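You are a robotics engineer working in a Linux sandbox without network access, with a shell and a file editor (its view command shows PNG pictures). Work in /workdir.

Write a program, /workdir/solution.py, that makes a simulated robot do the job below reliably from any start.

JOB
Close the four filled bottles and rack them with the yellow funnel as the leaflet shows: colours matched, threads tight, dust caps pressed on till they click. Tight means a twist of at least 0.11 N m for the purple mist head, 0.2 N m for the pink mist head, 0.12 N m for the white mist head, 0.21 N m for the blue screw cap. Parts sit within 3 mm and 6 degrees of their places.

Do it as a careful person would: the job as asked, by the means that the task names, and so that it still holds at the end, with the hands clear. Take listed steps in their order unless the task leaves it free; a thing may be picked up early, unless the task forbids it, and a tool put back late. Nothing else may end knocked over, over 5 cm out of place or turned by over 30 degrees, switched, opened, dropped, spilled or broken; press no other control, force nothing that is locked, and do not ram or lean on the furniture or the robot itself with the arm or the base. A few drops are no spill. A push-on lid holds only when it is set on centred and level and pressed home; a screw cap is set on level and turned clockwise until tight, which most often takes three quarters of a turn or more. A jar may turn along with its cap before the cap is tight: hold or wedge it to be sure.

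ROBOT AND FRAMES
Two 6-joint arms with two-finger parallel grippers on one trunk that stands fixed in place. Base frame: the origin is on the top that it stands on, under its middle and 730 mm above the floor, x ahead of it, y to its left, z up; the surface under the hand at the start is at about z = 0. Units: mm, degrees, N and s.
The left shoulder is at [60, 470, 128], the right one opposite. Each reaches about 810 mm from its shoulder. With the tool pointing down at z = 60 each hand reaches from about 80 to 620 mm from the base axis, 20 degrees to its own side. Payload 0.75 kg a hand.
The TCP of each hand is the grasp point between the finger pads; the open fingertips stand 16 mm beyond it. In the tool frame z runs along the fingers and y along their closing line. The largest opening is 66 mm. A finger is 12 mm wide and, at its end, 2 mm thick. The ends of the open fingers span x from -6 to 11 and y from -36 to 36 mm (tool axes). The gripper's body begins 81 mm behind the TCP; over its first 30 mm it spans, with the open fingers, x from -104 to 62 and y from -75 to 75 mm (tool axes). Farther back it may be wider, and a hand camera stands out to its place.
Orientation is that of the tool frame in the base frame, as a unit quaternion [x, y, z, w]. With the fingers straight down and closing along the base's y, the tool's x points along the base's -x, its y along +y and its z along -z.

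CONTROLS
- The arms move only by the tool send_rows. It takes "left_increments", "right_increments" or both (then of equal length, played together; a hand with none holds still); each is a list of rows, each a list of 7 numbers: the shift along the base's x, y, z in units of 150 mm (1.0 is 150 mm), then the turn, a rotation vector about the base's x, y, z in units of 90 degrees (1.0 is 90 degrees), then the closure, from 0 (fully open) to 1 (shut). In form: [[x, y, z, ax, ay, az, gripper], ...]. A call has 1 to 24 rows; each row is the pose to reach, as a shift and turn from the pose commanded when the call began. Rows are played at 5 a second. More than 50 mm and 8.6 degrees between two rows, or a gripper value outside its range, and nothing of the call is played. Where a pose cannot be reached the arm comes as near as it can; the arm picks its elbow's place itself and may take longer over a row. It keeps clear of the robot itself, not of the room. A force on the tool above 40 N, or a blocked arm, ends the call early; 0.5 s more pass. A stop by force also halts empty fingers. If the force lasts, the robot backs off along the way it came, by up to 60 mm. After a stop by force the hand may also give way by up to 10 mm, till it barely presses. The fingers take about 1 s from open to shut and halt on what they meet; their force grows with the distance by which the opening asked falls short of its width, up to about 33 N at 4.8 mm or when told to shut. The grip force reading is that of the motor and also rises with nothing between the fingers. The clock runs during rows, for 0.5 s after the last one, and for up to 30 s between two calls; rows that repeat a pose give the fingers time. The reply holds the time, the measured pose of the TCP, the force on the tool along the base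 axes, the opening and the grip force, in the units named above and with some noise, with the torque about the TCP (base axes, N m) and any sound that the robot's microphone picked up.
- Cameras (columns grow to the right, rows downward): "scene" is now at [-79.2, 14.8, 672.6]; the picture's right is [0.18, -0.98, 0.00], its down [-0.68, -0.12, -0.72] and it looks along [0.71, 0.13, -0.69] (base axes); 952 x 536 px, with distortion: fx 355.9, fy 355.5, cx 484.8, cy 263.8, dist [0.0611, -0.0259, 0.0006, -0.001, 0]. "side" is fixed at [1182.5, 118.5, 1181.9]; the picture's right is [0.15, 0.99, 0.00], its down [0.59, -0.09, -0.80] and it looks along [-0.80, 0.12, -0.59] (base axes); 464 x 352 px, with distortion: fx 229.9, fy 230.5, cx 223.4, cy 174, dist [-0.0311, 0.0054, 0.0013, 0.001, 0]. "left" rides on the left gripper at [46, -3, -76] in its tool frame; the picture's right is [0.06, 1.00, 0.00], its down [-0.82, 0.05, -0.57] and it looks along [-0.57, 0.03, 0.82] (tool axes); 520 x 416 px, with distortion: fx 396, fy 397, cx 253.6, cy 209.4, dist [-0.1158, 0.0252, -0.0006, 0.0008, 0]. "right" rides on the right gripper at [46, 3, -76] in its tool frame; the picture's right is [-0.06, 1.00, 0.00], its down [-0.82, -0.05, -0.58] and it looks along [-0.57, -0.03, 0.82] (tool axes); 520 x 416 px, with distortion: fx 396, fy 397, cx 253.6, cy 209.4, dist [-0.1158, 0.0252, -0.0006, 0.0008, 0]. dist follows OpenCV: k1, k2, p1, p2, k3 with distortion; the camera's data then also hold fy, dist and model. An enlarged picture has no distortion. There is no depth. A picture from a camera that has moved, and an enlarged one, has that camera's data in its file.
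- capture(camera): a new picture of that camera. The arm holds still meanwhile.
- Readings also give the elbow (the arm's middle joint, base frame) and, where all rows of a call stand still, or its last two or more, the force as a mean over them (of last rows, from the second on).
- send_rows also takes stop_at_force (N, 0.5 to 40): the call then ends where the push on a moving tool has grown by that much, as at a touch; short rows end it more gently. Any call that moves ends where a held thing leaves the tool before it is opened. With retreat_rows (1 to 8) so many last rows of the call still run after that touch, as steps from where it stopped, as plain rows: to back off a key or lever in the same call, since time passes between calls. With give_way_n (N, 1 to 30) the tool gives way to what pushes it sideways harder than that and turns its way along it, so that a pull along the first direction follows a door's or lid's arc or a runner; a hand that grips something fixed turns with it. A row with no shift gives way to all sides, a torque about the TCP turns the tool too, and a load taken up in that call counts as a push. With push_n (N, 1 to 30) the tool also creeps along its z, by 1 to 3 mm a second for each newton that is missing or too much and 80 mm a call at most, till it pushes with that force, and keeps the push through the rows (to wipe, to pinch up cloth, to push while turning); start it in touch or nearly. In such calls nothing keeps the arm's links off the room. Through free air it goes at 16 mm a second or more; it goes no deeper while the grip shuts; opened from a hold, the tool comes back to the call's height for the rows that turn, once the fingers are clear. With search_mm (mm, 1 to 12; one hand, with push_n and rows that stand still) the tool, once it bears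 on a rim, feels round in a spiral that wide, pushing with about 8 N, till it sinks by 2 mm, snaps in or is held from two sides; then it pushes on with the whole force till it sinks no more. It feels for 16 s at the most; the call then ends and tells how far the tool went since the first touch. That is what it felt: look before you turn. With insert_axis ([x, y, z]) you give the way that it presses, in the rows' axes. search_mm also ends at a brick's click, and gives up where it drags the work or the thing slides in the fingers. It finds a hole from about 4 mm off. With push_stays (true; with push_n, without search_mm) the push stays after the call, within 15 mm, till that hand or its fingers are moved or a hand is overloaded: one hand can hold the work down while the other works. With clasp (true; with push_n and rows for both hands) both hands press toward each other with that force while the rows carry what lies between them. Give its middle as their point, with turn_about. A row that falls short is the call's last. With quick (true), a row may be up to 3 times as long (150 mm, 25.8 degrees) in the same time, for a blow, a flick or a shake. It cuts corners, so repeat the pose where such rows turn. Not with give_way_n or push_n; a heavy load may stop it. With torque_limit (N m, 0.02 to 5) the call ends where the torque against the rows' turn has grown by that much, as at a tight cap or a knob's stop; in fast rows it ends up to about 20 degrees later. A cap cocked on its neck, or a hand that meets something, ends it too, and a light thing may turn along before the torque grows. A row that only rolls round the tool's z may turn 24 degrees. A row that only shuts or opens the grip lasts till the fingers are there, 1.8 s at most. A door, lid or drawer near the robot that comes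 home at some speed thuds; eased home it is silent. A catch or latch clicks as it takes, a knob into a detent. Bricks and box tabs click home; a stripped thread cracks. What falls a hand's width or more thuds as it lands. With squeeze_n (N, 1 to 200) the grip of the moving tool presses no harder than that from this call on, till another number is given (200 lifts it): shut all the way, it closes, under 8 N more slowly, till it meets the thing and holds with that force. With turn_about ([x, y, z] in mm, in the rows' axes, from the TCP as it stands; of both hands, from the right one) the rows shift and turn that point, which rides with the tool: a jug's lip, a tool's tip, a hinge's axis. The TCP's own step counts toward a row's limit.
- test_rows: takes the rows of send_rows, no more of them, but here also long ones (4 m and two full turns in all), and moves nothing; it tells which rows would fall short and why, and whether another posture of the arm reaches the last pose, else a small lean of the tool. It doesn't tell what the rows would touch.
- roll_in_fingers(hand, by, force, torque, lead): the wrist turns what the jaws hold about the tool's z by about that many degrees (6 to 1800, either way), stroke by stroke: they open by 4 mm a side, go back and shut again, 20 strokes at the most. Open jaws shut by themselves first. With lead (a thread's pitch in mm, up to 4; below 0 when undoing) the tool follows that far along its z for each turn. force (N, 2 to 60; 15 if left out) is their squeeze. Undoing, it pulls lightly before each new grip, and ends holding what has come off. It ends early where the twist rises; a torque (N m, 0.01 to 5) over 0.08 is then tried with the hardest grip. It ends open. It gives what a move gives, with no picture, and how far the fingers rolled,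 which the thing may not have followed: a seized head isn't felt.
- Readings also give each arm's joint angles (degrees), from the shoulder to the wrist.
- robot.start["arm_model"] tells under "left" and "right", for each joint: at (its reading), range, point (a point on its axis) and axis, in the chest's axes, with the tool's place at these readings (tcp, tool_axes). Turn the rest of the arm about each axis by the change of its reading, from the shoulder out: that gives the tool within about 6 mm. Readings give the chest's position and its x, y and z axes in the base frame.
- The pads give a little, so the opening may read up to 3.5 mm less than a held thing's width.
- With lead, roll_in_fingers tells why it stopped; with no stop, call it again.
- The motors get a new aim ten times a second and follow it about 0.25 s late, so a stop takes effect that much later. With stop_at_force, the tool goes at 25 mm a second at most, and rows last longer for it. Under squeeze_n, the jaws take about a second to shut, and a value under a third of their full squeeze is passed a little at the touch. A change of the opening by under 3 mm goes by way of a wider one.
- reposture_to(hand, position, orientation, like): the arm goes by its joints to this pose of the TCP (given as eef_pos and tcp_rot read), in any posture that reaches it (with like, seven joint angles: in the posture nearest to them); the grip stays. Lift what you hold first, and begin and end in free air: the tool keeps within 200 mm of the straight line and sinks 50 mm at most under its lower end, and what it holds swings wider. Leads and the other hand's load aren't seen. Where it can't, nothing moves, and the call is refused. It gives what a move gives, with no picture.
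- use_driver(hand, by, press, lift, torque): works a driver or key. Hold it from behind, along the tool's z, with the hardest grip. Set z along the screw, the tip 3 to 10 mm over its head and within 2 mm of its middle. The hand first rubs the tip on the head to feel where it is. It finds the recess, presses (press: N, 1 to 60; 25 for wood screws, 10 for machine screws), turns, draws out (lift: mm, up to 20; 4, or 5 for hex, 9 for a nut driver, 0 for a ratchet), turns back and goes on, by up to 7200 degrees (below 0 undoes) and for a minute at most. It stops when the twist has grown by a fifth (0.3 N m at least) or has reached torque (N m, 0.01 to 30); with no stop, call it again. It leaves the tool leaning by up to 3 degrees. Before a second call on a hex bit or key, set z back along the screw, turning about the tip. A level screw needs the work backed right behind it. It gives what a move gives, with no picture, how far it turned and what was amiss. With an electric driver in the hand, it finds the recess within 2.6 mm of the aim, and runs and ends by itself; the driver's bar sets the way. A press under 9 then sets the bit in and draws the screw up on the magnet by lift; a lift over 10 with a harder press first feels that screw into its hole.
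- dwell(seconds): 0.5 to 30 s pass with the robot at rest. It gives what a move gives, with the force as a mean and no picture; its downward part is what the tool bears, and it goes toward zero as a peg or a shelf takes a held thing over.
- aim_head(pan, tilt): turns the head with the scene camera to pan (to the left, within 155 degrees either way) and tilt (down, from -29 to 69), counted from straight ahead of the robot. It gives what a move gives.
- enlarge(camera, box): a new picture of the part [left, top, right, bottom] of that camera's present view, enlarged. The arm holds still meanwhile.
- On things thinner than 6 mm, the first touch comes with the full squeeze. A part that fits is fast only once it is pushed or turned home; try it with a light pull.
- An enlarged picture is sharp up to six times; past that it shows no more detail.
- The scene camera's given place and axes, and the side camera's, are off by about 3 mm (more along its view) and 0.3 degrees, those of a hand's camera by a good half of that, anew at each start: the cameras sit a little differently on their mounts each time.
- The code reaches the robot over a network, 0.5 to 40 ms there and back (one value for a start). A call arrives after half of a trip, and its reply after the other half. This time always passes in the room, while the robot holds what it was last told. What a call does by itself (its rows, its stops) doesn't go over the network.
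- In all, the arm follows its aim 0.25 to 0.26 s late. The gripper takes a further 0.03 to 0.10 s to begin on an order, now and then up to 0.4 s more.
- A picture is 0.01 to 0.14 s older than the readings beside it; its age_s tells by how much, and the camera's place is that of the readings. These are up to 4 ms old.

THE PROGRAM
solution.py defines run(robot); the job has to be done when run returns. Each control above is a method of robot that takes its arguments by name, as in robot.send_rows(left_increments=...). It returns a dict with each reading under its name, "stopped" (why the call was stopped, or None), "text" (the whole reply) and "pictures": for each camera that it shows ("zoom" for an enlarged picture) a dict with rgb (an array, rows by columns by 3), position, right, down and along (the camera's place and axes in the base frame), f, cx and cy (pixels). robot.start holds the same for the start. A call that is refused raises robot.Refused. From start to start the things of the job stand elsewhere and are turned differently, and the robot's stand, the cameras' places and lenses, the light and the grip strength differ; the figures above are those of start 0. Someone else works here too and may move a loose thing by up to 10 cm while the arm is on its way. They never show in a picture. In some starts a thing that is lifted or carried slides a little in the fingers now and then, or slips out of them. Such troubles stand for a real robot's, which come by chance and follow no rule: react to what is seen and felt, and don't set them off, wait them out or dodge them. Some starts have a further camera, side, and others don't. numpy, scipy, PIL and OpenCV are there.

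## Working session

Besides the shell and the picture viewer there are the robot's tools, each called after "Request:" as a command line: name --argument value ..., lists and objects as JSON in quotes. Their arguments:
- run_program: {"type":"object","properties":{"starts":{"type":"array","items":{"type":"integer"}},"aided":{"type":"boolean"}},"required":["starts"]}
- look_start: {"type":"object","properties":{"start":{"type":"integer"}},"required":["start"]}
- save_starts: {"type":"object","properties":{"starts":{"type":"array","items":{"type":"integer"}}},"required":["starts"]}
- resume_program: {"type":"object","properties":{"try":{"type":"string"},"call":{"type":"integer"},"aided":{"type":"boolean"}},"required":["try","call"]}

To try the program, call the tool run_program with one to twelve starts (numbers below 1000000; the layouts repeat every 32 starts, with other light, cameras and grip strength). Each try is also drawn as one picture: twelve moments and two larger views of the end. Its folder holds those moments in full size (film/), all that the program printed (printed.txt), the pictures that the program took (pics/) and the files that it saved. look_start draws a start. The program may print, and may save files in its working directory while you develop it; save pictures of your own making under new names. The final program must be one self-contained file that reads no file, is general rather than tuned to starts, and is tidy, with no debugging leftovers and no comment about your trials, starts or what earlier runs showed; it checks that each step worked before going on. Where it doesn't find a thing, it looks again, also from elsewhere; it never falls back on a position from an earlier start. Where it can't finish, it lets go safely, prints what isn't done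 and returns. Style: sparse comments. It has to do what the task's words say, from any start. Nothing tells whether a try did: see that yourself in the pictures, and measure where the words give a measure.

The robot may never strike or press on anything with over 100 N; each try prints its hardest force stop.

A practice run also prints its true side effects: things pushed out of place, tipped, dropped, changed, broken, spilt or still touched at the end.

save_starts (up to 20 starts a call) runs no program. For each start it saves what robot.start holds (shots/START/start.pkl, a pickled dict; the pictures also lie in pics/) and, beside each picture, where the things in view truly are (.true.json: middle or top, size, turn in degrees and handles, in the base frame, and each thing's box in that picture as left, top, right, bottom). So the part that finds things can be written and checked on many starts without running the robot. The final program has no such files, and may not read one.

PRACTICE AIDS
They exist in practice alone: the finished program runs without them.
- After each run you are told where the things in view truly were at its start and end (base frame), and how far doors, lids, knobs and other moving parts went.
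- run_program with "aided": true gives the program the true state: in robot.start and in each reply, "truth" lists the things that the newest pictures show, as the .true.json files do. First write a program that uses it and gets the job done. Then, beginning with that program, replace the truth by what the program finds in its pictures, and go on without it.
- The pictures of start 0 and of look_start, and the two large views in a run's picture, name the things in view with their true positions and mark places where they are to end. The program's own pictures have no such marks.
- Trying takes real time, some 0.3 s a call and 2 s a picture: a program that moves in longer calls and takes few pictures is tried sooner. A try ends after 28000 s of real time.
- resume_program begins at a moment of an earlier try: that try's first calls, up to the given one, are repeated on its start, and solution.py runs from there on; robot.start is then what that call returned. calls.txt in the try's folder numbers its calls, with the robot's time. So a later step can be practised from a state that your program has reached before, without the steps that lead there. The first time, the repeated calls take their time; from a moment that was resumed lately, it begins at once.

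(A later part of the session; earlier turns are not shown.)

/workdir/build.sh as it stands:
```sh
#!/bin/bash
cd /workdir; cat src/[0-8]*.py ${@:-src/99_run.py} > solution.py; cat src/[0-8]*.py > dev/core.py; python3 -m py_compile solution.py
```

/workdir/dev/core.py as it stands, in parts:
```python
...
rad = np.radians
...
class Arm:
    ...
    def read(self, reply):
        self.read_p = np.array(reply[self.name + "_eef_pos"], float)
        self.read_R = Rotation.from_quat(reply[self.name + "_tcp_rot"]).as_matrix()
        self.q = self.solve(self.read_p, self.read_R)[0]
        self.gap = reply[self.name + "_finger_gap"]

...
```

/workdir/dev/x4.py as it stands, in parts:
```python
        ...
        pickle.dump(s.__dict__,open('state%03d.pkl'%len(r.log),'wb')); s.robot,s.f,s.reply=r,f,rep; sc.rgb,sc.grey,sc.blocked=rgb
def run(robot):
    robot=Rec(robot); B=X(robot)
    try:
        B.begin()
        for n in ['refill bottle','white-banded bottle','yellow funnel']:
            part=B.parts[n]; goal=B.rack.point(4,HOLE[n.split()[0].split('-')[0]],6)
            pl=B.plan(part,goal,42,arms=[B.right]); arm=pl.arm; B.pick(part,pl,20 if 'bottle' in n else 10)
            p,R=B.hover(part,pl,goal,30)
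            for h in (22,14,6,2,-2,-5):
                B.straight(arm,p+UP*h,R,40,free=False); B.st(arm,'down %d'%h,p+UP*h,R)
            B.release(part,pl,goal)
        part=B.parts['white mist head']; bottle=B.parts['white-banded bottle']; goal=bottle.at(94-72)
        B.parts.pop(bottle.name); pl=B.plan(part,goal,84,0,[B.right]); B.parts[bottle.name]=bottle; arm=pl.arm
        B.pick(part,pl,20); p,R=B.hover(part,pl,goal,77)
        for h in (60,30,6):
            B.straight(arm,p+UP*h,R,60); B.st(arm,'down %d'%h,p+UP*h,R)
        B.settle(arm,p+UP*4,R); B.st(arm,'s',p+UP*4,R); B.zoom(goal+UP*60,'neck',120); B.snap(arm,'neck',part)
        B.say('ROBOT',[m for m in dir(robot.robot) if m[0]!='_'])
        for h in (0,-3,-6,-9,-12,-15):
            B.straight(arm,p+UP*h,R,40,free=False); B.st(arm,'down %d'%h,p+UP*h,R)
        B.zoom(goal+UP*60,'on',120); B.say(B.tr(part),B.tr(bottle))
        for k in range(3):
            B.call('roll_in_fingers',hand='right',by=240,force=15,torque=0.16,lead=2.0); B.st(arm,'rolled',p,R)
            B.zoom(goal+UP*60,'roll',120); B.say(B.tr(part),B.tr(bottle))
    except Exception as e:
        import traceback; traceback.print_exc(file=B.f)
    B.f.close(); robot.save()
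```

```bash
cd /workdir; sed 's/  */ /g' runs/011_start29/out.txt | cut -c1-420
```

```text
5 #6 [np.float64(1.0), np.float64(0.8921568627450981)] [ 208.1 -189.99 0. ] [ 362.76 -190.15 0. ] [-2.07 -0.07 0. ]
9 #8 (np.int64(269), np.int64(277))
12 #10 (np.int64(172), np.int64(173))
16 #12 (np.int64(107), np.int64(109))
16 #12 PICK refill bottle right Hold(low=90, width=54, depth=12, cost=0) [ 0. -80. -30.]
22 #14 pre at miss [ 0.19 -0.41 -0.45] [-0.44 0.11 -0.21] F [3.4, 0.9, 1.4] T [-0.01, 0.21, -0.03] gap 66.2 0.0 
22 #15 look pre (np.int64(28), np.int64(35)) truth (array([ 489.93, -290.07, 70. ]), 0, 92.0) mine [ 489.93 -290.07 70. ]
23 #16 25 at miss [0.4 1.06 0.66] [-0.01 -0.09 -0.24] F [-0.3, 0.4, 0.1] T [0.03, -0.15, -0.03] gap 66.2 0.0 
23 #16 25s at miss [0.4 1.06 0.66] [-0.01 -0.09 -0.24] F [-0.3, 0.4, 0.1] T [0.03, -0.15, -0.03] gap 66.2 0.0 
25 #17 3 at miss [-1.42 -0.58 -0.83] [0.06 0. 0.21] F [-5.5, -2.7, -2.0] T [0.1, -0.17, 0.02] gap 66.2 0.1 
30 #21 0s at miss [ 0.77 0.4 -1.44] [-0.17 -0.11 0.21] F [-2.4, -0.7, -1.9] T [0.03, 0.07, -0.04] gap 66.2 0.0 
31 #22 shut at miss [ 0.87 0.4 -1.24] [-0.17 -0.11 0.21] F [0.3, -0.2, 0.1] T [0.09, -0.06, 0.01] gap 52.8 19.0 
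31 #22 grip [ 0.11 -1.06 104.75] [-0. 0. -1.]
32 #23 lifted at miss [ 1.71 0.74 -2.21] [-0.08 0.07 0.28] F [4.3, 1.6, -0.1] T [-0.05, 0.15, 0.0] gap 52.6 19.3 
32 #24 look held (np.int64(18), np.int64(18)) truth (array([ 493.93, -288.07, 93. ]), 1, 92.0) mine [ 492.56 -289.21 92.79]
38 #26 over at miss [ 0.36 1.78 -0.09] [ 0.08 -0.27 0.09] F [4.6, 8.4, 1.4] T [-0.16, 0.09, -0.02] gap 52.6 19.3 
38 #27 look over (np.int64(150), np.int64(196)) truth (array([212.93, -63.07, 117. ]), 1, 141.0) mine [213.35 -63.08 118.09]
39 #28 hover at miss [0.53 0.92 1.7 ] [ 0.05 -0.11 0.13] F [1.5, 5.4, -0.3] T [0.04, -0.08, 0.01] gap 52.6 19.8 
43 #32 hover s at miss [ 0.22 -1. -1.99] [-0.03 0.03 0.01] F [0.2, -1.0, -4.3] T [0.15, -0.13, 0.02] gap 52.6 19.9 
43 #33 truth (array([212.93, -66.07, 103. ]), 1, 141.0) mine [212.2 -66.01 104.01]
45 #34 down 22 at miss [0.53 0.3 3.79] [ 0.39 -0.19 0.12] F [1.6, 5.7, 0.0] T [-0.12, -0.06, -0.01] gap 52.6 19.5 
46 #35 down 14 at miss [ 0.43 -0.32 5.79] [ 0.64 -0.14 0.11] F [-0.2, -0.9, -2.1] T [0.11, -0.09, 0.01] gap 52.6 19.1 
49 #36 down 6 at miss [-0.67 -0.86 5.79] [ 0.64 -0.14 0.09] F [-0.2, -2.0, -3.1] T [0.12, -0.13, 0.05] gap 51.8 20.2 
50 #37 down 2 at miss [ 0.03 -0.49 5.59] [ 0.63 -0.14 0.09] F [-1.4, -4.1, -2.5] T [0.09, -0.06, 0.02] gap 51.8 19.3 
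51 #38 down -2 at miss [-0.06 0.1 6.28] [ 0.75 -0.17 0.08] F [-0.1, 2.2, -1.0] T [0.03, -0.08, 0.01] gap 51.8 19.7 
53 #39 down -5 at miss [-0.66 -0. 7.98] [ 0.88 -0.09 0.08] F [-0.6, 2.6, 1.0] T [-0.2, -0.02, 0.0] gap 51.8 20.0 
54 #40 open at [211.63 -64.88 113.73] F [-0.5, 2.7, 1.8] T [-0.19, 0.02, -0.01] gap 65.9 0.1 
56 #42 look done (np.int64(201), np.int64(231)) truth (array([211.93, -64.07, 78. ]), 0, 136.0) mine [211.99 -64.99 76. ]
56 #42 PICK white-banded bottle right Hold(low=53, width=38, depth=12, cost=0) [ 0. -40. -30.]
61 #44 pre at miss [ 0.31 -0.57 0.25] [ 0.22 -0.34 -0.2 ] F [2.2, 2.3, 0.8] T [0.0, 0.1, 0.01] gap 52.7 0.1 
61 #45 look pre (np.int64(95), np.int64(110)) truth (array([ 310.93, -215.07, 55. ]), 0, -174.0) mine [ 310.93 -215.07 55. ]
63 #46 25 at miss [-0.97 -0.03 0.91] [-0.07 0.21 0.01] F [1.5, 1.0, 0.0] T [0.0, 0.04, -0.05] gap 52.7 0.1 
63 #46 25s at miss [-0.97 -0.03 0.91] [-0.07 0.21 0.01] F [1.5, 1.0, 0.0] T [0.0, 0.04, -0.05] gap 52.7 0.1 
64 #47 3 at miss [ 1.36 -0.72 -1.59] [-0. 0.05 0.08] F [0.9, 0.5, -0.8] T [0.1, -0.15, 0.0] gap 52.7 0.1 
68 #50 0s at miss [ 0.17 -0.44 0.1 ] [-0.08 -0.17 0.08] F [2.3, 2.9, -0.7] T [0.18, -0.07, -0.03] gap 52.7 0.0 
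70 #51 shut at miss [ 0.07 -0.54 0.1 ] [-0.08 -0.17 0.08] F [2.7, 3.2, 0.9] T [-0.04, 0.03, 0.01] gap 36.6 18.8 
70 #51 grip [ 0.62 0.31 69.1 ] [-0. 0. -1.]
71 #52 lifted at miss [-0.95 -1.41 -2.59] [-0.35 0.38 -0.07] F [0.1, 1.3, -2.7] T [0.0, 0.06, -0.04] gap 36.6 19.3 
71 #53 look held (np.int64(52), np.int64(65)) truth (array([ 309.93, -217.07, 78. ]), 0, -174.0) mine [ 309.63 -216.85 77.44]
74 #55 over at miss [ 0.05 -0.9 1.86] [ 0.18 -0.15 0.35] F [1.0, 1.6, -0.7] T [-0.06, 0.04, 0.01] gap 36.6 19.4 
74 #56 look over (np.int64(75), np.int64(113)) truth (array([ 212.93, -269.07, 97. ]), 0, -164.0) mine [ 212.42 -268.91 96.92]
75 #57 hover at miss [-0.58 0.14 1.11] [ 0.06 -0.14 -0.04] F [-2.9, -2.0, -2.0] T [0.09, -0.15, 0.04] gap 36.6 18.5 
76 #58 hover s at miss [-0.07 0.04 0.61] [ 0.15 -0.28 -0.04] F [-1.2, -2.6, -2.1] T [0.19, -0.06, -0.01] gap 36.6 18.4 
76 #59 truth (array([ 211.93, -268.07, 84. ]), 0, -164.0) mine [ 212.19 -267.9 83.61]
78 #60 down 22 at miss [ 0.73 -0.2 -0.38] [-0.25 0.04 -0.17] F [1.7, 2.4, 0.3] T [-0.14, 0.14, 0.0] gap 36.6 18.4 
79 #61 down 14 at miss [ 0.54 -0.53 -0.48] [-0.22 0.15 0.29] F [-2.0, -0.1, -0.2] T [-0.01, 0.03, -0.01] gap 36.6 19.1 
81 #62 down 6 at miss [ 0.27 -0.18 -0.38] [-0.15 0.01 0.27] F [1.3, -0.5, -1.4] T [0.19, -0.06, -0.03] gap 36.6 18.1 
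82 #63 down 2 at miss [-0.23 -0.69 0.22] [-0.12 0.12 -0.21] F [-2.4, -1.4, -2.1] T [0.19, -0.16, 0.0] gap 36.6 18.7 
83 #64 down -2 at miss [0.28 0.11 3.71] [ 0.19 -0.08 0.02] F [-1.7, -0.6, 14.1] T [-0.21, 0.19, 0.03] gap 36.6 18.7 
85 #65 down -5 at miss [0.49 0.3 6.2 ] [ 0.39 -0.24 0.13] F [-5.9, -5.3, 20.6] T [-0.15, 0.17, 0.01] gap 36.7 19.1 
86 #66 open at [ 214.1 -267.5 73.9] F [-1.0, -0.8, 3.4] T [-0.16, 0.12, -0.01] gap 52.4 0.0 
87 #68 look done (np.int64(117), np.int64(134)) truth (array([ 212.93, -268.07, 55. ]), 0, -164.0) mine [ 212.16 -267.99 53. ]
87 #68 PICK yellow funnel right Hold(low=48, width=52, depth=8, cost=0) [ 0. 30. 80.]
92 #70 pre at miss [1.59 0.91 0.06] [0.26 0.23 0.15] F [-0.3, 0.3, 0.1] T [0.02, 0.1, -0.04] gap 65.6 0.0 
92 #71 look pre (np.int64(121), np.int64(145)) truth (array([ 317.93, -387.07, 38. ]), 0, -160.0) mine [ 317.93 -387.07 38. ]
94 #72 25 at miss [1.79 0.72 2.06] [ 0.06 -0.43 0. ] F [1.8, 0.6, 2.6] T [-0.06, 0.19, 0.0] gap 65.6 0.0 
95 #73 25s at miss [-0.72 0.21 -0.43] [-0.05 -0.1 0.11] F [2.0, 0.2, -0.6] T [-0.04, -0.02, 0.02] gap 65.6 0.0 
96 #74 3 at miss [-0.62 0.1 -0.05] [-0.03 -0.21 0.07] F [-0.8, 1.0, -0.5] T [-0.01, -0.2, 0.03] gap 65.6 0.1 
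98 #75 0s at miss [-0.64 0.2 0.06] [-0.09 0.37 0.07] F [-4.2, -0.8, -1.7] T [0.01, -0.15, 0.06] gap 65.6 0.1 
100 #76 shut at miss [-0.33 0.2 0.36] [-0.06 0.26 -0.04] F [-4.1, -1.1, 0.1] T [-0.01, -0.22, 0.06] gap 49.7 8.7 
100 #76 grip [-0.48 -0.43 64.36] [ 0. 0. -1.]
101 #77 lifted at miss [ 0.41 0.03 -1.07] [0.1 0.15 0.04] F [-0.4, -0.3, -2.7] T [0.01, -0.09, 0.02] gap 49.7 8.5 
101 #78 look held (np.int64(70), np.int64(85)) truth (array([ 317.93, -386.07, 62. ]), 0, -160.0) mine [ 318.01 -386.67 61.9 ]
104 #80 over at miss [-0.59 0.49 -1.86] [-0. 0.14 -0.11] F [1.1, 0.9, 1.1] T [-0.01, 0.03, 0.02] gap 49.7 8.4 
104 #81 look over (np.int64(124), np.int64(143)) truth (array([ 210.93, -329.07, 76. ]), 1, -110.0) mine [ 211.6 -329.28 76.29]
106 #82 hover at miss [0.27 1.46 1.15] [ 0.06 -0.13 -0.12] F [0.9, 0.1, 1.3] T [-0.12, 0.16, -0.02] gap 49.7 8.5 
108 #84 hover s at miss [-0.13 -0.06 -0.25] [-0.36 -0.19 -0.12] F [1.1, 0.8, 0.1] T [-0.16, 0.09, 0.0] gap 49.7 8.8 
108 #85 truth (array([ 211.93, -330.07, 66. ]), 1, -110.0) mine [ 212.2 -330.27 65.75]
110 #86 down 22 at miss [0.28 0.74 2.04] [ 0.23 0.02 -0.29] F [1.6, -0.5, -0.2] T [-0.04, 0.11, -0.01] gap 49.7 8.7 
111 #87 down 14 at miss [0.49 0.29 1.41] [ 0.13 -0.06 -0.31] F [-2.4, -2.1, -0.3] T [-0.02, -0.06, 0.01] gap 49.9 8.1 
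112 #88 down 6 at miss [0.69 1.24 1.79] [ 0.21 0.02 -0.16] F [-1.0, -1.0, -0.6] T [-0.02, -0.08, -0.01] gap 49.7 8.6 
114 #89 down 2 at miss [0.6 0.13 2.38] [ 0.29 -0.07 -0.17] F [-0.4, -1.0, 1.7] T [-0.01, 0.11, -0.01] gap 49.8 8.4 
115 #90 down -2 at miss [1.72 1.81 4.15] [ 0.74 -0.59 -0.01] F [-1.4, -1.5, 8.0] T [-0.16, 0.15, 0.0] gap 49.8 7.7 
117 #91 down -5 at miss [1.71 1.88 2.84] [ 0.5 -0.33 -0.34] F [0.2, 0.0, 0.7] T [0.16, -0.1, -0.01] gap 47.3 7.8 
118 #92 open at [ 213.69 -328.6 68.1 ] F [0.1, 0.6, 1.0] T [0.15, -0.14, -0.04] gap 65.7 0.1 
119 #94 look done (np.int64(193), np.int64(202)) truth (array([ 211.93, -331.07, 40. ]), 0, -115.0) mine [ 212.21 -329.99 36. ]
119 #94 PICK white mist head right Hold(low=74.5, width=21, depth=7, cost=0) [ 0. -90. -80.]
126 #97 pre at miss [0.94 0.76 0.01] [-0.87 0.56 0.19] F [1.5, 0.2, 0.5] T [-0.1, 0.09, 0.03] gap 36.2 0.1 
126 #98 look pre (np.int64(168), np.int64(169)) truth (array([ 402.93, -190.07, 74. ]), 0, -90.0) mine [ 402.93 -190.07 74.5 ]
128 #99 25 at miss [0.53 1.82 0.46] [ 0.22 -0.15 0.09] F [1.4, 1.2, -1.0] T [0.03, -0.05, -0.02] gap 36.2 0.0 
130 #101 25s at miss [-0.08 -0.09 -0.73] [-0.28 0. 0.01] F [-1.5, -0.1, -2.8] T [0.08, -0.06, -0.02] gap 36.2 0.0 
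132 #102 3 at miss [ 1.65 -0.9 3.16] [ 0.22 -0.48 0.06] F [2.7, 2.0, 1.1] T [0.06, 0.03, -0.03] gap 36.2 0.0 
134 #104 0s at miss [-0.06 0.47 -0.24] [ 0.05 -0.32 0.13] F [-2.1, -1.0, -1.3] T [-0.03, -0.05, 0.01] gap 36.2 0.0 
136 #105 shut at miss [-0.26 -0.33 -0.04] [-0.11 -0.33 0.13] F [-3.7, -2.6, -0.2] T [0.07, -0.15, 0.02] gap 19.4 18.4 
136 #105 grip [ 0.51 -0.25 90.46] [-0. 0.01 -1. ]
138 #106 lifted at miss [ 0.57 1.71 -2.23] [-0.24 0.25 0.12] F [3.1, 1.2, -0.7] T [0.03, -0.03, 0.03] gap 19.3 19.9 
138 #107 look held (np.int64(105), np.int64(121)) truth (array([ 402.93, -189.07, 155. ]), 0, -90.0) mine [ 403.23 -188.51 154.38]
140 #108 over at miss [0.26 0.18 1.69] [ 0.23 -0.14 0.07] F [2.7, 2.7, 2.1] T [-0.06, 0.11, 0.01] gap 18.9 19.6 
140 #109 look over (np.int64(74), np.int64(88)) truth (array([ 211.93, -268.07, 171. ]), 0, -80.0) mine [ 212.52 -267.66 171.13]
142 #110 hover at miss [-0.42 -0.04 1.04] [-0.01 -0.25 0.05] F [0.8, 0.8, -0.1] T [-0.01, 0.04, 0.0] gap 18.9 19.4 
144 #112 hover s at miss [-0.21 -0.35 0.14] [-0.08 -0.34 -0.37] F [-1.3, -0.2, -1.5] T [0.1, -0.14, 0.0] gap 18.9 18.8 
144 #113 truth (array([ 211.93, -269.07, 158. ]), 0, -80.0) mine [ 212.17 -268.39 157.64]
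145 #114 down 60 at miss [ 1.2 -1.54 0.76] [-0.04 0.08 -0.39] F [1.7, 0.1, -1.1] T [0.13, -0.14, 0.01] gap 18.9 18.8 
147 #115 down 30 at miss [-0.84 0.61 -0.74] [ 0.04 -0.01 -0.03] F [-1.3, -1.6, -2.1] T [0.17, -0.19, 0.03] gap 18.9 19.6 
149 #116 down 6 at miss [-0.39 -0.72 -1.14] [ 0.03 -0.02 0.09] F [-1.1, -0.8, -1.3] T [0.08, -0.15, 0.02] gap 18.9 19.6 
152 #119 s at miss [0.11 0.08 0.36] [-0.24 0.2 0.09] F [-0.6, -0.7, -0.4] T [-0.05, 0.06, -0.02] gap 18.9 19.5 
152 #121 look neck (np.int64(56), np.int64(63)) truth (array([ 211.93, -269.07, 85. ]), 0, -80.0) mine [ 212.13 -268.06 84.87]
152 #121 ROBOT ['Refused', 'start']
154 #122 down 0 at miss [0.32 0.98 1.14] [ 0.14 -0.25 0.08] F [0.8, 0.9, -0.9] T [0.18, -0.1, 0.0] gap 18.9 19.2 
155 #123 down -3 at miss [-0.27 0.48 1.35] [ 0.14 -0.26 -0.08] F [-0.8, -0.7, -1.1] T [0.11, -0.13, 0.0] gap 18.9 19.3 
156 #124 down -6 at miss [0.24 0.39 1.64] [ 0.39 -0.31 0.07] F [-1.4, -1.2, -1.1] T [0.07, -0.08, 0.03] gap 18.9 19.2 
158 #125 down -9 at miss [0.65 0.9 3.14] [ 0.63 -0.2 0.07] F [-0.9, -0.3, 8.2] T [-0.02, 0.0, -0.01] gap 18.9 18.6 
159 #126 down -12 at miss [0.75 1.59 6.43] [ 0.66 -0.52 0.07] F [0.1, -1.0, 15.4] T [-0.29, 0.27, 0.03] gap 19.2 19.7 
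160 #127 down -15 at miss [1.37 2.69 8.91] [ 1.11 -0.88 -0.34] F [-1.8, -1.2, 21.6] T [-0.35, 0.35, 0.03] gap 19.3 20.2 
160 #128 (array([ 212.93, -266.07, 75. ]), 2, -81.0) (array([ 212.93, -267.07, 55. ]), 2, -165.0)
217 #129 rolled at miss [-2.55 -0.15 -9.05] [ 0.12 -0.4 -18.36] F [-0.4, 1.7, 0.9] T [-0.09, -0.01, 0.02] gap 66.1 0.1 fingers rolled: 240.0 / strokes: 4
217 #130 (array([ 211.93, -268.07, 75. ]), 0, 40.0) (array([ 211.93, -268.07, 55. ]), 0, -17.0)
245 #131 rolled at miss [-2.25 -0.14 -9.05] [ -0.16 -0.19 102.14] F [0.9, 1.3, 1.1] T [-0.2, 0.05, -0.02] gap 31.5 0.0 fingers rolled: 240.0 / strokes: 3
245 #132 (array([ 211.93, -269.07, 75. ]), 0, 162.0) (array([ 211.93, -269.07, 55. ]), 0, 133.0)
263 #133 rolled at miss [-1.04 0.56 -8.97] [ 0.09 -0.55 42.29] F [-0.4, -1.1, 0.9] T [-0.13, 0.15, -0.03] gap 31.5 0.1 fingers rolled: 240.0 / strokes: 3
263 #134 (array([ 211.93, -269.07, 75. ]), 0, -77.0) (array([ 211.93, -269.07, 55. ]), 0, -82.0)
```

```bash
cd /workdir
python3 - <<'EOF'
s=open('/workdir/dev/x4.py').read()
open('/workdir/dev/xb.py','w').write(s[:s.index("def run(robot):")])
EOF
cat > dev/x5.py <<'EOF'
def run(robot):
    st=dict(robot.start); st.setdefault('pictures',{})
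    f=open('out.txt','w'); print([k for k in st],list(st['pictures']),file=f)
    try:
        rep=robot.dwell(seconds=0.5)
        def T(names=('white mist head','white-banded bottle')):
            r=robot.capture(camera='right'); t={x['name']:x for x in r['truth']}
            return [(t[n]['centre'],t[n]['yaw'],t[n]['tilt']) if n in t else None for n in names]
        def rows(R,**o):
            r=robot.send_rows(right_increments=R,**o); return r
        def show(tag,r): print(tag,r['t'],r['right_eef_pos'],r['right_joint angles'][-1],r['right_wrist_force'],r['right_torque'],r['right_finger_gap'],r['stopped'],T(),file=f,flush=True)
        show('0',rep)
        z=Rotation.from_quat(rep['right_tcp_rot']).as_matrix()[:,2]
        def roll(a,g=1,n=2,**o): return rows([[0,0,0,*(z*a/90*(k+1)/n),g] for k in range(n)],**o)
        show('sq',rows([[0]*6+[1]]*2,squeeze_n=200))
        for k in range(3): show('press roll',roll(25))
        show('up',rows([[0,0,6/150,0,0,0,1]]*2))
        for k in range(2): show('light roll',roll(25))
        show('side',rows([[-5/150,0,0,0,0,0,1],[-9/150,0,0,0,0,0,1],[-9/150,0,0,0,0,0,1]]))
        for k in range(3): show('side roll',roll(25))
    except Exception as e:
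        import traceback; traceback.print_exc(file=f)
    f.close()
EOF
./build.sh dev/x5.py
```

```text
(no output)
```

Request:
resume_program --try "011_start29" --call 127 --aided true

```text
start 29: the program ran to its end; ended at 170 s after 24 calls; force stops 0; side effects: rf white head is still touched; picture: runs/012_start29/film.png
truly, at the start (base frame, mm): yellow funnel middle [320.0, -387.0, 38.0], turned -160.0 degrees; purple-banded bottle middle [251.0, 139.0, 46.0], turned 173.0 degrees; pink-banded bottle middle [183.0, 57.0, 46.0], turned -150.0 degrees; white-banded bottle middle [313.0, -215.0, 55.0], turned -174.0 degrees; refill bottle middle [492.0, -290.0, 70.0], turned 92.0 degrees; purple mist head middle [405.0, -245.0, 74.0], turned -90.0 degrees; purple dust cap middle [337.0, -53.0, 19.0], turned 63.0 degrees; pink mist head middle [405.0, -300.0, 74.0], turned -90.0 degrees; pink dust cap middle [494.0, -372.0, 11.0], turned 134.0 degrees; white mist head middle [405.0, -190.0, 74.0], turned -90.0 degrees; blue screw cap middle [392.0, -135.0, 16.0], turned 75.0 degrees; white spray button middle [213.0, -505.0, 109.0], slid to -0.0 (shut 0.0, open 5.0); pink spray button middle [282.0, -531.0, 107.0], slid to -0.0 (shut 0.0, open 5.0); white spray head middle [213.0, -505.0, 77.0], turned 70.0 degrees; purple spray button middle [339.0, -523.0, 107.0], slid to -0.0 (shut 0.0, open 5.0); pink spray head middle [282.0, -531.0, 75.0], turned -140.0 degrees
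truly, at the end (base frame, mm): yellow funnel middle [214.0, -331.0, 40.0], turned -116.0 degrees; purple-banded bottle middle [251.0, 139.0, 46.0], turned 173.0 degrees; pink-banded bottle middle [183.0, 57.0, 46.0], turned -150.0 degrees; white-banded bottle middle [215.0, -269.0, 56.0], turned -167.0 degrees; refill bottle middle [215.0, -65.0, 78.0], turned 137.0 degrees; purple mist head middle [405.0, -245.0, 74.0], turned -90.0 degrees; purple dust cap middle [337.0, -53.0, 19.0], turned 63.0 degrees; pink mist head middle [405.0, -300.0, 74.0], turned -90.0 degrees; white mist head middle [215.0, -270.0, 75.0], turned -128.0 degrees; blue screw cap middle [392.0, -135.0, 16.0], turned 75.0 degrees; bottle rack middle [210.0, -190.0, 16.0], turned -90.0 degrees; sprayer board middle [365.0, -190.0, 47.0], turned -90.0 degrees; white spray button middle [213.0, -505.0, 109.0], slid to -0.0 (shut 0.0, open 5.0); white spray head middle [213.0, -505.0, 77.0], turned 70.0 degrees; white-topped spray bottle middle [213.0, -505.0, 47.0], turned 70.0 degrees; dip tube of the white head middle [212.0, -501.0, 26.0], turned to -0.1 degrees (shut -32.0, open 32.0)
truly, parts that move: white spray button slides from 0 (shut) to 5 (open) mm: -0 at the start, -0 to -0 on the way, -0 at the end; pink spray button slides from 0 (shut) to 5 (open) mm: -0 at the start, -0 to -0 on the way, -0 at the end; purple spray button slides from 0 (shut) to 5 (open) mm: -0 at the start, -0 to -0 on the way, -0 at the end; green spray button slides from 0 (shut) to 5 (open) mm: -0 at the start, -0 to -0 on the way, -0 at the end; blue spray button slides from 0 (shut) to 5 (open) mm: -0 at the start, -0 to -0 on the way, -0 at the end; flip lid of the solution bottle turns from 0 (shut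) to 150 (open) degrees: -0 at the start, -0 to -0 on the way, -0 at the end; dip tube of the white head turns from -32 (shut) to 32 (open) degrees: -0.1 at the start, -0.1 to -0.1 on the way, -0.1 at the end; dip tube of the purple head turns from -32 (shut) to 32 (open) degrees: -0.1 at the start, -0.1 to -0.1 on the way, -0.1 at the end
```

```bash
cd /workdir; ls -d runs/012*; sed 's/  */ /g' runs/012*/out.txt | cut -c1-420
```

```text
runs/012_start29
['stopped', 'text', 't', 'left_eef_pos', 'left_tcp_rot', 'left_wrist_force', 'left_torque', 'left_finger_gap', 'left_gripper_force', 'left_joint angles', 'left_elbow', 'right_eef_pos', 'right_tcp_rot', 'right_wrist_force', 'right_torque', 'right_finger_gap', 'right_gripper_force', 'right_joint angles', 'right_elbow', "right joints allow a turn about the tool's z of", 'chest position', 'chest axes', 'head pan, tilt', 
0 160.1 [215.7, -264.8, 112.9] 129.7 [-1.3, -3.4, 22.1] [-0.27, 0.35, 0.0] 18.9 None [([215.0, -266.0, 75.0], -81.0, 2), ([215.0, -267.0, 55.0], -165.0, 2)]
sq 161.1 [215.6, -264.8, 112.9] 129.8 [0.4, -2.0, 22.0] [-0.4, 0.39, 0.0] 19.1 None [([215.0, -266.0, 75.0], -81.0, 2), ([215.0, -267.0, 55.0], -165.0, 2)]
press roll 162.0 [216.1, -265.1, 112.8] 154.1 [-0.3, -1.8, 17.0] [-0.37, 0.1, 0.03] 19.1 None [([216.0, -266.0, 75.0], -105.0, 2), ([215.0, -267.0, 56.0], -165.0, 2)]
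press roll 163.1 [217.0, -265.8, 112.4] 174.3 [0.4, 0.0, 18.7] [-0.4, 0.06, 0.17] 19.0 None [([216.0, -267.0, 75.0], -126.0, 2), ([216.0, -267.0, 56.0], -166.0, 2)]
press roll 163.9 [217.5, -266.2, 112.4] 174.3 [-1.9, 0.2, 16.7] [-0.3, 0.04, 0.13] 19.0 None [([216.0, -267.0, 75.0], -127.0, 2), ([216.0, -267.0, 56.0], -166.0, 2)]
up 164.8 [217.1, -266.6, 112.6] 174.3 [0.9, 0.4, 2.2] [0.32, -0.32, 0.15] 19.0 None [([216.0, -267.0, 75.0], -127.0, 2), ([216.0, -267.0, 56.0], -166.0, 2)]
light roll 165.6 [217.6, -267.8, 112.5] 174.3 [-0.2, 0.4, 0.1] [0.3, -0.35, 0.18] 19.0 None [([216.0, -268.0, 75.0], -127.0, 2), ([216.0, -268.0, 56.0], -166.0, 2)]
light roll 166.4 [218.0, -268.1, 112.6] 174.3 [-0.6, 0.6, 0.3] [0.26, -0.17, 0.13] 19.0 None [([217.0, -269.0, 75.0], -128.0, 2), ([216.0, -268.0, 56.0], -166.0, 2)]
side 167.6 [216.2, -268.8, 112.5] 174.3 [6.1, 7.4, 1.9] [0.18, -0.4, 0.12] 19.0 None [([215.0, -269.0, 75.0], -127.0, 2), ([215.0, -269.0, 56.0], -166.0, 2)]
side roll 168.4 [216.1, -268.9, 112.5] 174.3 [7.3, 7.4, 2.2] [0.17, -0.42, 0.1] 19.0 None [([215.0, -269.0, 75.0], -127.0, 2), ([215.0, -269.0, 56.0], -166.0, 2)]
side roll 169.2 [216.2, -269.2, 112.5] 174.3 [6.6, 6.7, 2.0] [0.13, -0.42, 0.16] 19.0 None [([215.0, -269.0, 75.0], -128.0, 2), ([215.0, -269.0, 56.0], -166.0, 2)]
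side roll 169.9 [216.7, -269.8, 112.5] 174.3 [5.1, 6.3, 3.1] [0.16, -0.38, 0.08] 19.0 None [([215.0, -270.0, 75.0], -128.0, 2), ([215.0, -269.0, 56.0], -167.0, 2)]
```

```bash
cd /workdir && cat > dev/x5.py <<'EOF'
def run(robot):
    f=open('out.txt','w'); print([k for k in robot.start][22:],file=f)
    try:
        rep=[robot.dwell(seconds=0.5)]
        def T(names=('white mist head','white-banded bottle')):
            r=robot.capture(camera='right'); t={x['name']:x for x in r['truth']}
            return [(t[n]['centre'],t[n]['yaw'],t[n]['tilt']) if n in t else None for n in names]
        def rows(R,**o):
            rep[0]=r=robot.send_rows(right_increments=R,**o); return r
        def show(tag,r): print(tag,r['right_eef_pos'],r['right_joint angles'][-1],r['right_wrist_force'],r['right_torque'][2],r['right_finger_gap'],r['stopped'],T(),[l for l in r['text'].split('\n') if not l.startswith(('t:','left','right','che','head'))],file=f,flush=True)
        def roll(a,g=1,**o):
            z=Rotation.from_quat(rep[0]['right_tcp_rot']).as_matrix()[:,2]; n=int(abs(a)/(8 if g==1 else 22))+1
            return rows([[0,0,0,*(z*a/90*(k+1)/n),g] for k in range(n)],**o)
        def mv(d,g=1): return rows([[*(np.array(d)/150),0,0,0,g]]*2)
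        show('up',mv((0,0,9))); show('open',mv((0,0,0),.5)); roll(-150,.5); show('back',roll(-140,.5))
        show('sq',rows([[0]*6+[1]]*2,squeeze_n=200))
        show('press',mv((0,0,-9)))
        for k in range(11): show('press roll',roll(30,torque_limit=0.3))
    except Exception as e:
        import traceback; traceback.print_exc(file=f)
    f.close()
EOF
./build.sh dev/x5.py
```

```text
(no output)
```

Request:
resume_program --try "011_start29" --call 127 --aided true

```text
start 29: the program ran to its end; ended at 183 s after 34 calls; force stops 0; side effects: rf white head is still touched; picture: runs/013_start29/film.png
truly, at the start (base frame, mm): yellow funnel middle [320.0, -387.0, 38.0], turned -160.0 degrees; purple-banded bottle middle [251.0, 139.0, 46.0], turned 173.0 degrees; pink-banded bottle middle [183.0, 57.0, 46.0], turned -150.0 degrees; white-banded bottle middle [313.0, -215.0, 55.0], turned -174.0 degrees; refill bottle middle [492.0, -290.0, 70.0], turned 92.0 degrees; purple mist head middle [405.0, -245.0, 74.0], turned -90.0 degrees; purple dust cap middle [337.0, -53.0, 19.0], turned 63.0 degrees; pink mist head middle [405.0, -300.0, 74.0], turned -90.0 degrees; pink dust cap middle [494.0, -372.0, 11.0], turned 134.0 degrees; white mist head middle [405.0, -190.0, 74.0], turned -90.0 degrees; blue screw cap middle [392.0, -135.0, 16.0], turned 75.0 degrees; white spray button middle [213.0, -505.0, 109.0], slid to -0.0 (shut 0.0, open 5.0); pink spray button middle [282.0, -531.0, 107.0], slid to -0.0 (shut 0.0, open 5.0); white spray head middle [213.0, -505.0, 77.0], turned 70.0 degrees; purple spray button middle [339.0, -523.0, 107.0], slid to -0.0 (shut 0.0, open 5.0); pink spray head middle [282.0, -531.0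, 75.0], turned -140.0 degrees
truly, at the end (base frame, mm): yellow funnel middle [214.0, -331.0, 40.0], turned -116.0 degrees; purple-banded bottle middle [251.0, 139.0, 46.0], turned 173.0 degrees; pink-banded bottle middle [183.0, 57.0, 46.0], turned -150.0 degrees; white-banded bottle middle [216.0, -267.0, 56.0], turned -168.0 degrees; refill bottle middle [215.0, -64.0, 78.0], turned 137.0 degrees; purple mist head middle [405.0, -245.0, 74.0], turned -90.0 degrees; purple dust cap middle [337.0, -53.0, 19.0], turned 63.0 degrees; pink mist head middle [405.0, -300.0, 74.0], turned -90.0 degrees; white mist head middle [216.0, -266.0, 73.0], turned -49.0 degrees; blue screw cap middle [392.0, -135.0, 16.0], turned 75.0 degrees; bottle rack middle [210.0, -190.0, 16.0], turned -90.0 degrees; sprayer board middle [365.0, -190.0, 47.0], turned -90.0 degrees; white spray button middle [213.0, -505.0, 109.0], slid to -0.0 (shut 0.0, open 5.0); white spray head middle [213.0, -505.0, 77.0], turned 70.0 degrees; white-topped spray bottle middle [213.0, -505.0, 47.0], turned 70.0 degrees; dip tube of the white head middle [212.0, -501.0, 26.0], turned to -0.1 degrees (shut -32.0, open 32.0)
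truly, parts that move: white spray button slides from 0 (shut) to 5 (open) mm: -0 at the start, -0 to -0 on the way, -0 at the end; pink spray button slides from 0 (shut) to 5 (open) mm: -0 at the start, -0 to -0 on the way, -0 at the end; purple spray button slides from 0 (shut) to 5 (open) mm: -0 at the start, -0 to -0 on the way, -0 at the end; dip tube of the white head turns from -32 (shut) to 32 (open) degrees: -0.1 at the start, -0.1 to -0.1 on the way, -0.1 at the end
```

```bash
cd /workdir; sed 's/  */ /g; s/\.0\b//g' runs/013*/out.txt | cut -c1-420
```

```text
['head pan, tilt', 'truth', 'pictures', 'arm_model']
up [214.7, -266.2, 113.1] 129.7 [-0.8, -1, -2.8] 0.04 18.9 None [([214, -267, 76], -80, 1), ([214, -268, 56], -164, 1)] []
open [214.4, -267, 113.3] 129.6 [-1.6, -1.4, -2.5] 0.04 33 None [([214, -268, 75], -80, 0), ([214, -268, 55], -164, 0)] []
back [213.1, -267.4, 114.5] -160.3 [-3, -5.6, -2.9] -0.02 33 None [([214, -268, 75], -80, 0), ([214, -268, 55], -164, 0)] []
sq [213.6, -267.5, 114.5] -161.3 [-3.2, -3.7, 0.8] 0.01 19.2 None [([214, -268, 75], -80, 0), ([214, -268, 55], -164, 0)] []
press [215.4, -265.8, 114.2] -161.3 [-0.5, -2.2, 23.3] -0.02 19.1 None [([215, -267, 75], -80, 1), ([215, -267, 55], -164, 1)] []
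press roll [216.1, -264.8, 114.4] -131.6 [-2.7, -2.8, 18.5] 0.01 19.1 None [([216, -266, 75], -110, 2), ([215, -267, 56], -164, 2)] []
press roll [216.5, -265.4, 114.1] -102.3 [0.4, -0.3, 16.7] 0.05 19.1 None [([216, -267, 75], -139, 2), ([216, -267, 56], -165, 2)] []
press roll [216.7, -265.4, 113.8] -72.2 [0.4, -1.6, 15.3] 0.09 19.1 None [([216, -267, 75], -169, 2), ([216, -267, 56], -165, 2)] []
press roll [217, -264.8, 113.4] -42.4 [0.2, -0.1, 18.1] 0.05 19.1 None [([216, -267, 74], 161, 1), ([215, -267, 55], -166, 1)] []
press roll [217.8, -264.2, 113.3] -12.2 [0.7, -0.9, 20.9] 0.02 19.1 None [([216, -266, 74], 131, 2), ([215, -267, 56], -166, 2)] []
press roll [218.7, -265.2, 112.8] 16.8 [2.7, 0.4, 17.1] 0.13 19.1 None [([216, -267, 74], 101, 2), ([216, -267, 56], -166, 2)] []
press roll [218.9, -265.9, 112.6] 46.7 [2.3, -0.4, 14.3] 0.12 19.1 None [([216, -267, 74], 71, 2), ([216, -267, 56], -167, 2)] []
press roll [218, -266.4, 112.1] 76.8 [1.7, -1.2, 19.4] 0.13 19.1 None [([216, -267, 73], 41, 2), ([215, -267, 56], -167, 2)] []
press roll [217.5, -266.5, 111.8] 107 [0.3, -3.5, 15.3] 0.04 19.1 None [([216, -267, 73], 11, 1), ([215, -267, 56], -167, 2)] []
press roll [217.1, -266.4, 111.5] 137.4 [1.3, -2.5, 13.6] 0.02 19.1 None [([216, -266, 73], -20, 2), ([215, -267, 56], -167, 2)] []
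press roll [216.9, -266, 111.3] 167.1 [0.5, -3.3, 14.7] 0.04 19 None [([216, -266, 73], -49, 2), ([216, -267, 56], -168, 2)] []
```

```bash
cd /workdir && python3 - <<'EOF'
s=open('dev/x5.py').read()
a=s.index("        show('up'"); b=s.index("    except Exception")
s=s[:a]+'''        mv((0,0,7)); mv((0,0,0),.5); roll(-165,.5); show('back',roll(-165,.5))
        rows([[0]*6+[1]]*2,squeeze_n=200)
        show('press',mv((0,0,-10)))
        for k in range(16):
            roll(20); r=rows([[0]*6+[1]]*4); show('press roll',r)
        print(r['text'],file=f)
'''+s[b:]
open('dev/x5.py','w').write(s)
EOF
./build.sh dev/x5.py; tail -2 runs/013_start29/calls.txt
```

```text
160 183.4 s send_rows
161 183.4 s capture
```

Request:
resume_program --try "013_start29" --call 160 --aided true

```text
start 29: the program ran to its end; ended at 233 s after 57 calls; force stops 0; side effects: rf white head is still touched; picture: runs/014_start29/film.png
truly, at the start (base frame, mm): yellow funnel middle [320.0, -387.0, 38.0], turned -160.0 degrees; purple-banded bottle middle [251.0, 139.0, 46.0], turned 173.0 degrees; pink-banded bottle middle [183.0, 57.0, 46.0], turned -150.0 degrees; white-banded bottle middle [313.0, -215.0, 55.0], turned -174.0 degrees; refill bottle middle [492.0, -290.0, 70.0], turned 92.0 degrees; purple mist head middle [405.0, -245.0, 74.0], turned -90.0 degrees; purple dust cap middle [337.0, -53.0, 19.0], turned 63.0 degrees; pink mist head middle [405.0, -300.0, 74.0], turned -90.0 degrees; pink dust cap middle [494.0, -372.0, 11.0], turned 134.0 degrees; white mist head middle [405.0, -190.0, 74.0], turned -90.0 degrees; blue screw cap middle [392.0, -135.0, 16.0], turned 75.0 degrees; white spray button middle [213.0, -505.0, 109.0],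 slid to -0.0 (shut 0.0, open 5.0); pink spray button middle [282.0, -531.0, 107.0], slid to -0.0 (shut 0.0, open 5.0); white spray head middle [213.0, -505.0, 77.0], turned 70.0 degrees; purple spray button middle [339.0, -523.0, 107.0], slid to -0.0 (shut 0.0, open 5.0); pink spray head middle [282.0, -531.0, 75.0], turned -140.0 degrees
truly, at the end (base frame, mm): yellow funnel middle [214.0, -330.0, 40.0], turned -116.0 degrees; purple-banded bottle middle [251.0, 139.0, 46.0], turned 173.0 degrees; pink-banded bottle middle [183.0, 57.0, 46.0], turned -150.0 degrees; white-banded bottle middle [216.0, -265.0, 56.0], turned 96.0 degrees; refill bottle middle [215.0, -64.0, 78.0], turned 137.0 degrees; purple mist head middle [405.0, -245.0, 74.0], turned -90.0 degrees; purple dust cap middle [337.0, -53.0, 19.0], turned 63.0 degrees; pink mist head middle [405.0, -300.0, 74.0], turned -90.0 degrees; white mist head middle [217.0, -265.0, 72.0], turned -1.0 degrees; blue screw cap middle [392.0, -135.0, 16.0], turned 75.0 degrees; bottle rack middle [210.0, -190.0, 16.0], turned -90.0 degrees; sprayer board middle [365.0, -190.0, 47.0], turned -90.0 degrees; white spray button middle [213.0, -505.0, 109.0], slid to -0.0 (shut 0.0, open 5.0); white spray head middle [213.0, -505.0, 77.0], turned 70.0 degrees; white-topped spray bottle middle [213.0, -505.0, 47.0], turned 70.0 degrees; dip tube of the white head middle [212.0, -501.0, 26.0], turned to -0.1 degrees (shut -32.0, open 32.0)
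truly, parts that move: white spray button slides from 0 (shut) to 5 (open) mm: -0 at the start, -0 to -0 on the way, -0 at the end; pink spray button slides from 0 (shut) to 5 (open) mm: -0 at the start, -0 to -0 on the way, -0 at the end; purple spray button slides from 0 (shut) to 5 (open) mm: -0 at the start, -0 to -0 on the way, -0 at the end; dip tube of the white head turns from -32 (shut) to 32 (open) degrees: -0.1 at the start, -0.1 to -0.1 on the way, -0.1 at the end
```

```bash
cd /workdir; sed 's/  */ /g; s/\.0\b//g' runs/014*/out.txt | cut -c1-220 | grep -v '^left'
```

```text
['head pan, tilt', 'truth', 'pictures', 'arm_model']
back [213.8, -268.4, 113.6] -161.4 [-3.3, -5.1, -2.3] -0.03 33 None [([214, -268, 73], -40, 0), ([214, -268, 55], -159, 0)] []
press [215.8, -265.8, 113.3] -161.6 [-1.6, -3.8, 27.8] -0.04 19.3 None [([216, -266, 73], -40, 2), ([216, -267, 56], -158, 2)] []
press roll [216.1, -265.1, 113.2] -142.3 [-2.4, -3.6, 26.7] 0.03 19.3 None [([217, -266, 73], -60, 2), ([216, -267, 56], -159, 2)] []
press roll [216.5, -264.8, 113] -122.8 [-2, -1.6, 28] 0.07 19.3 None [([217, -266, 73], -80, 3), ([216, -267, 56], -160, 3)] []
press roll [216.7, -264.2, 112.9] -103 [-0.7, -1.5, 27.8] 0.05 19.3 None [([217, -266, 72], -100, 2), ([216, -267, 56], -160, 2)] []
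press roll [217.2, -264, 112.7] -83.5 [-1.9, -0.8, 21.1] 0.06 19.3 None [([217, -267, 72], -120, 2), ([216, -267, 56], -161, 2)] []
press roll [217.7, -264, 112.6] -63.4 [1.2, -1.9, 19.1] 0.03 19.3 None [([217, -267, 72], -141, 2), ([216, -267, 56], -161, 2)] []
press roll [218.5, -264.2, 112] -44.3 [-0.4, -1.3, 20.3] 0.06 19.3 None [([217, -267, 72], -161, 2), ([216, -267, 56], -162, 2)] []
press roll [218.6, -264.5, 111.8] -24.6 [1.6, 0.1, 23.2] 0.1 19.3 None [([216, -267, 72], 179, 2), ([216, -267, 56], -162, 2)] []
press roll [219, -264.6, 111.6] -5 [3.9, 0.8, 23] 0.08 19.3 None [([216, -267, 71], 159, 2), ([216, -267, 56], -163, 2)] []
press roll [219.1, -265.3, 111.1] 14.9 [2.1, -0.2, 20.5] 0.12 19.3 None [([216, -267, 71], 138, 2), ([215, -267, 56], -163, 2)] []
press roll [218.8, -265.9, 110.9] 34.7 [2.9, -0.7, 21.9] 0.1 19.3 None [([215, -267, 71], 118, 1), ([215, -267, 55], -164, 1)] []
press roll [218.7, -266.1, 110.7] 54.1 [3.3, -1.5, 20.9] 0.16 19.4 None [([215, -266, 71], 98, 1), ([215, -267, 55], -176, 1)] []
press roll [218.4, -266.3, 110.6] 74 [-0.4, -4.3, 21] 0.16 19.4 None [([215, -266, 71], 78, 2), ([215, -266, 56], 167, 2)] []
press roll [218.4, -266.2, 110.6] 94 [0.8, -2.6, 24] 0.15 19.3 None [([215, -266, 71], 58, 2), ([215, -266, 56], 149, 2)] []
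press roll [218.2, -265.4, 110.6] 113.8 [1.4, -2.6, 22.3] 0.12 19.3 None [([216, -265, 71], 39, 3), ([215, -266, 56], 129, 3)] []
press roll [218.3, -264.6, 110.5] 133.9 [2.3, -0.6, 20.9] 0.18 19.3 None [([216, -264, 71], 19, 4), ([216, -265, 56], 115, 4)] []
press roll [218.7, -264.9, 110.3] 153.5 [3.5, -0.6, 18.2] 0.12 19.3 None [([217, -265, 72], -1, 5), ([216, -265, 56], 96, 5)] []
t: 233.3
right_eef_pos: [218.7, -264.9, 110.3]
right_tcp_rot: [0.796, 0.604, 0.012, -0.034]
right_wrist_force: [3.5, -0.6, 18.2]
right_mean force: [3.73, -0.76, 17.92]
right_torque: [-0.21, -0.19, 0.12]
right_finger_gap: 19.3
right_gripper_force: 32.9
right_joint angles: [49.5, -15.3, 0, 129.6, 3.9, 63.6, 153.5]
right_elbow: [47, -487.7, 434]
right joints allow a turn about the tool's z of: [20, -330]
chest position: [0, -0.1, 128.2]
chest axes: [[1, 0, 0.0001], [0, 1, -0.0002], [-0.0001, 0.0002, 1]]
head pan, tilt: [-15, 55]
```

```bash
cd /workdir
python3 - <<'EOF'
s=open('dev/x5.py').read()
a=s.index("        mv((0,0,7))"); b=s.index("    except Exception")
s=s[:a]+'''        mv((0,0,8)); mv((0,0,0),.5); roll(-160,.5); show('back',roll(-155,.5))
        rows([[0]*6+[1]]*2,squeeze_n=200)
        show('press',mv((0,0,-7)))
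        def tq(tag):
            t=np.mean([robot.dwell(seconds=0.5)['right_torque'] for _ in range(3)],0); show(tag+' T%s'%t.round(2),rep[0])
        for step in range(4):
            a=2.5 if step==0 else 1.5
            rows([[rad(a)*85/150,0,0,0,a/90,0,1]]*2); tq('wedge')
            for k in range(2): roll(12); tq('  roll')
'''+s[b:]
open('dev/x5.py','w').write(s)
EOF
./build.sh dev/x5.py; tail -2 runs/014_start29/calls.txt
```

```text
216 233.3 s send_rows
217 233.3 s capture
```

Request:
resume_program --try "014_start29" --call 216 --aided true

```text
start 29: the program ran to its end; ended at 292 s after 69 calls; force stops 0; side effects: rf white head is still touched; picture: runs/015_start29/film.png
truly, at the start (base frame, mm): yellow funnel middle [320.0, -387.0, 38.0], turned -160.0 degrees; purple-banded bottle middle [251.0, 139.0, 46.0], turned 173.0 degrees; pink-banded bottle middle [183.0, 57.0, 46.0], turned -150.0 degrees; white-banded bottle middle [313.0, -215.0, 55.0], turned -174.0 degrees; refill bottle middle [492.0, -290.0, 70.0], turned 92.0 degrees; purple mist head middle [405.0, -245.0, 74.0], turned -90.0 degrees; purple dust cap middle [337.0, -53.0, 19.0], turned 63.0 degrees; pink mist head middle [405.0, -300.0, 74.0], turned -90.0 degrees; pink dust cap middle [494.0, -372.0, 11.0], turned 134.0 degrees; white mist head middle [405.0, -190.0, 74.0], turned -90.0 degrees; blue screw cap middle [392.0, -135.0, 16.0], turned 75.0 degrees; white spray button middle [213.0, -505.0, 109.0], slid to -0.0 (shut 0.0, open 5.0); pink spray button middle [282.0, -531.0, 107.0], slid to -0.0 (shut 0.0, open 5.0); white spray head middle [213.0, -505.0, 77.0], turned 70.0 degrees; purple spray button middle [339.0, -523.0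, 107.0], slid to -0.0 (shut 0.0, open 5.0); pink spray head middle [282.0, -531.0, 75.0], turned -140.0 degrees
truly, at the end (base frame, mm): yellow funnel middle [214.0, -330.0, 40.0], turned -116.0 degrees; purple-banded bottle middle [251.0, 139.0, 46.0], turned 173.0 degrees; pink-banded bottle middle [183.0, 57.0, 46.0], turned -150.0 degrees; white-banded bottle middle [217.0, -265.0, 57.0], turned 37.0 degrees; refill bottle middle [215.0, -64.0, 78.0], turned 137.0 degrees; purple mist head middle [405.0, -245.0, 74.0], turned -90.0 degrees; purple dust cap middle [337.0, -53.0, 19.0], turned 63.0 degrees; pink mist head middle [405.0, -300.0, 74.0], turned -90.0 degrees; white mist head middle [218.0, -263.0, 72.0], turned -59.0 degrees; blue screw cap middle [392.0, -135.0, 16.0], turned 75.0 degrees; bottle rack middle [210.0, -189.0, 16.0], turned -90.0 degrees; sprayer board middle [365.0, -190.0, 47.0], turned -90.0 degrees; white spray button middle [213.0, -505.0, 109.0], slid to -0.0 (shut 0.0, open 5.0); white spray head middle [213.0, -505.0, 77.0], turned 70.0 degrees; white-topped spray bottle middle [213.0, -505.0, 47.0], turned 70.0 degrees; dip tube of the white head middle [212.0, -501.0, 26.0], turned to -0.1 degrees (shut -32.0, open 32.0)
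truly, parts that move: white spray button slides from 0 (shut) to 5 (open) mm: -0 at the start, -0 to -0 on the way, -0 at the end; pink spray button slides from 0 (shut) to 5 (open) mm: -0 at the start, -0 to -0 on the way, -0 at the end; purple spray button slides from 0 (shut) to 5 (open) mm: -0 at the start, -0 to -0 on the way, -0 at the end; dip tube of the white head turns from -32 (shut) to 32 (open) degrees: -0.1 at the start, -0.1 to -0.1 on the way, -0.1 at the end
```

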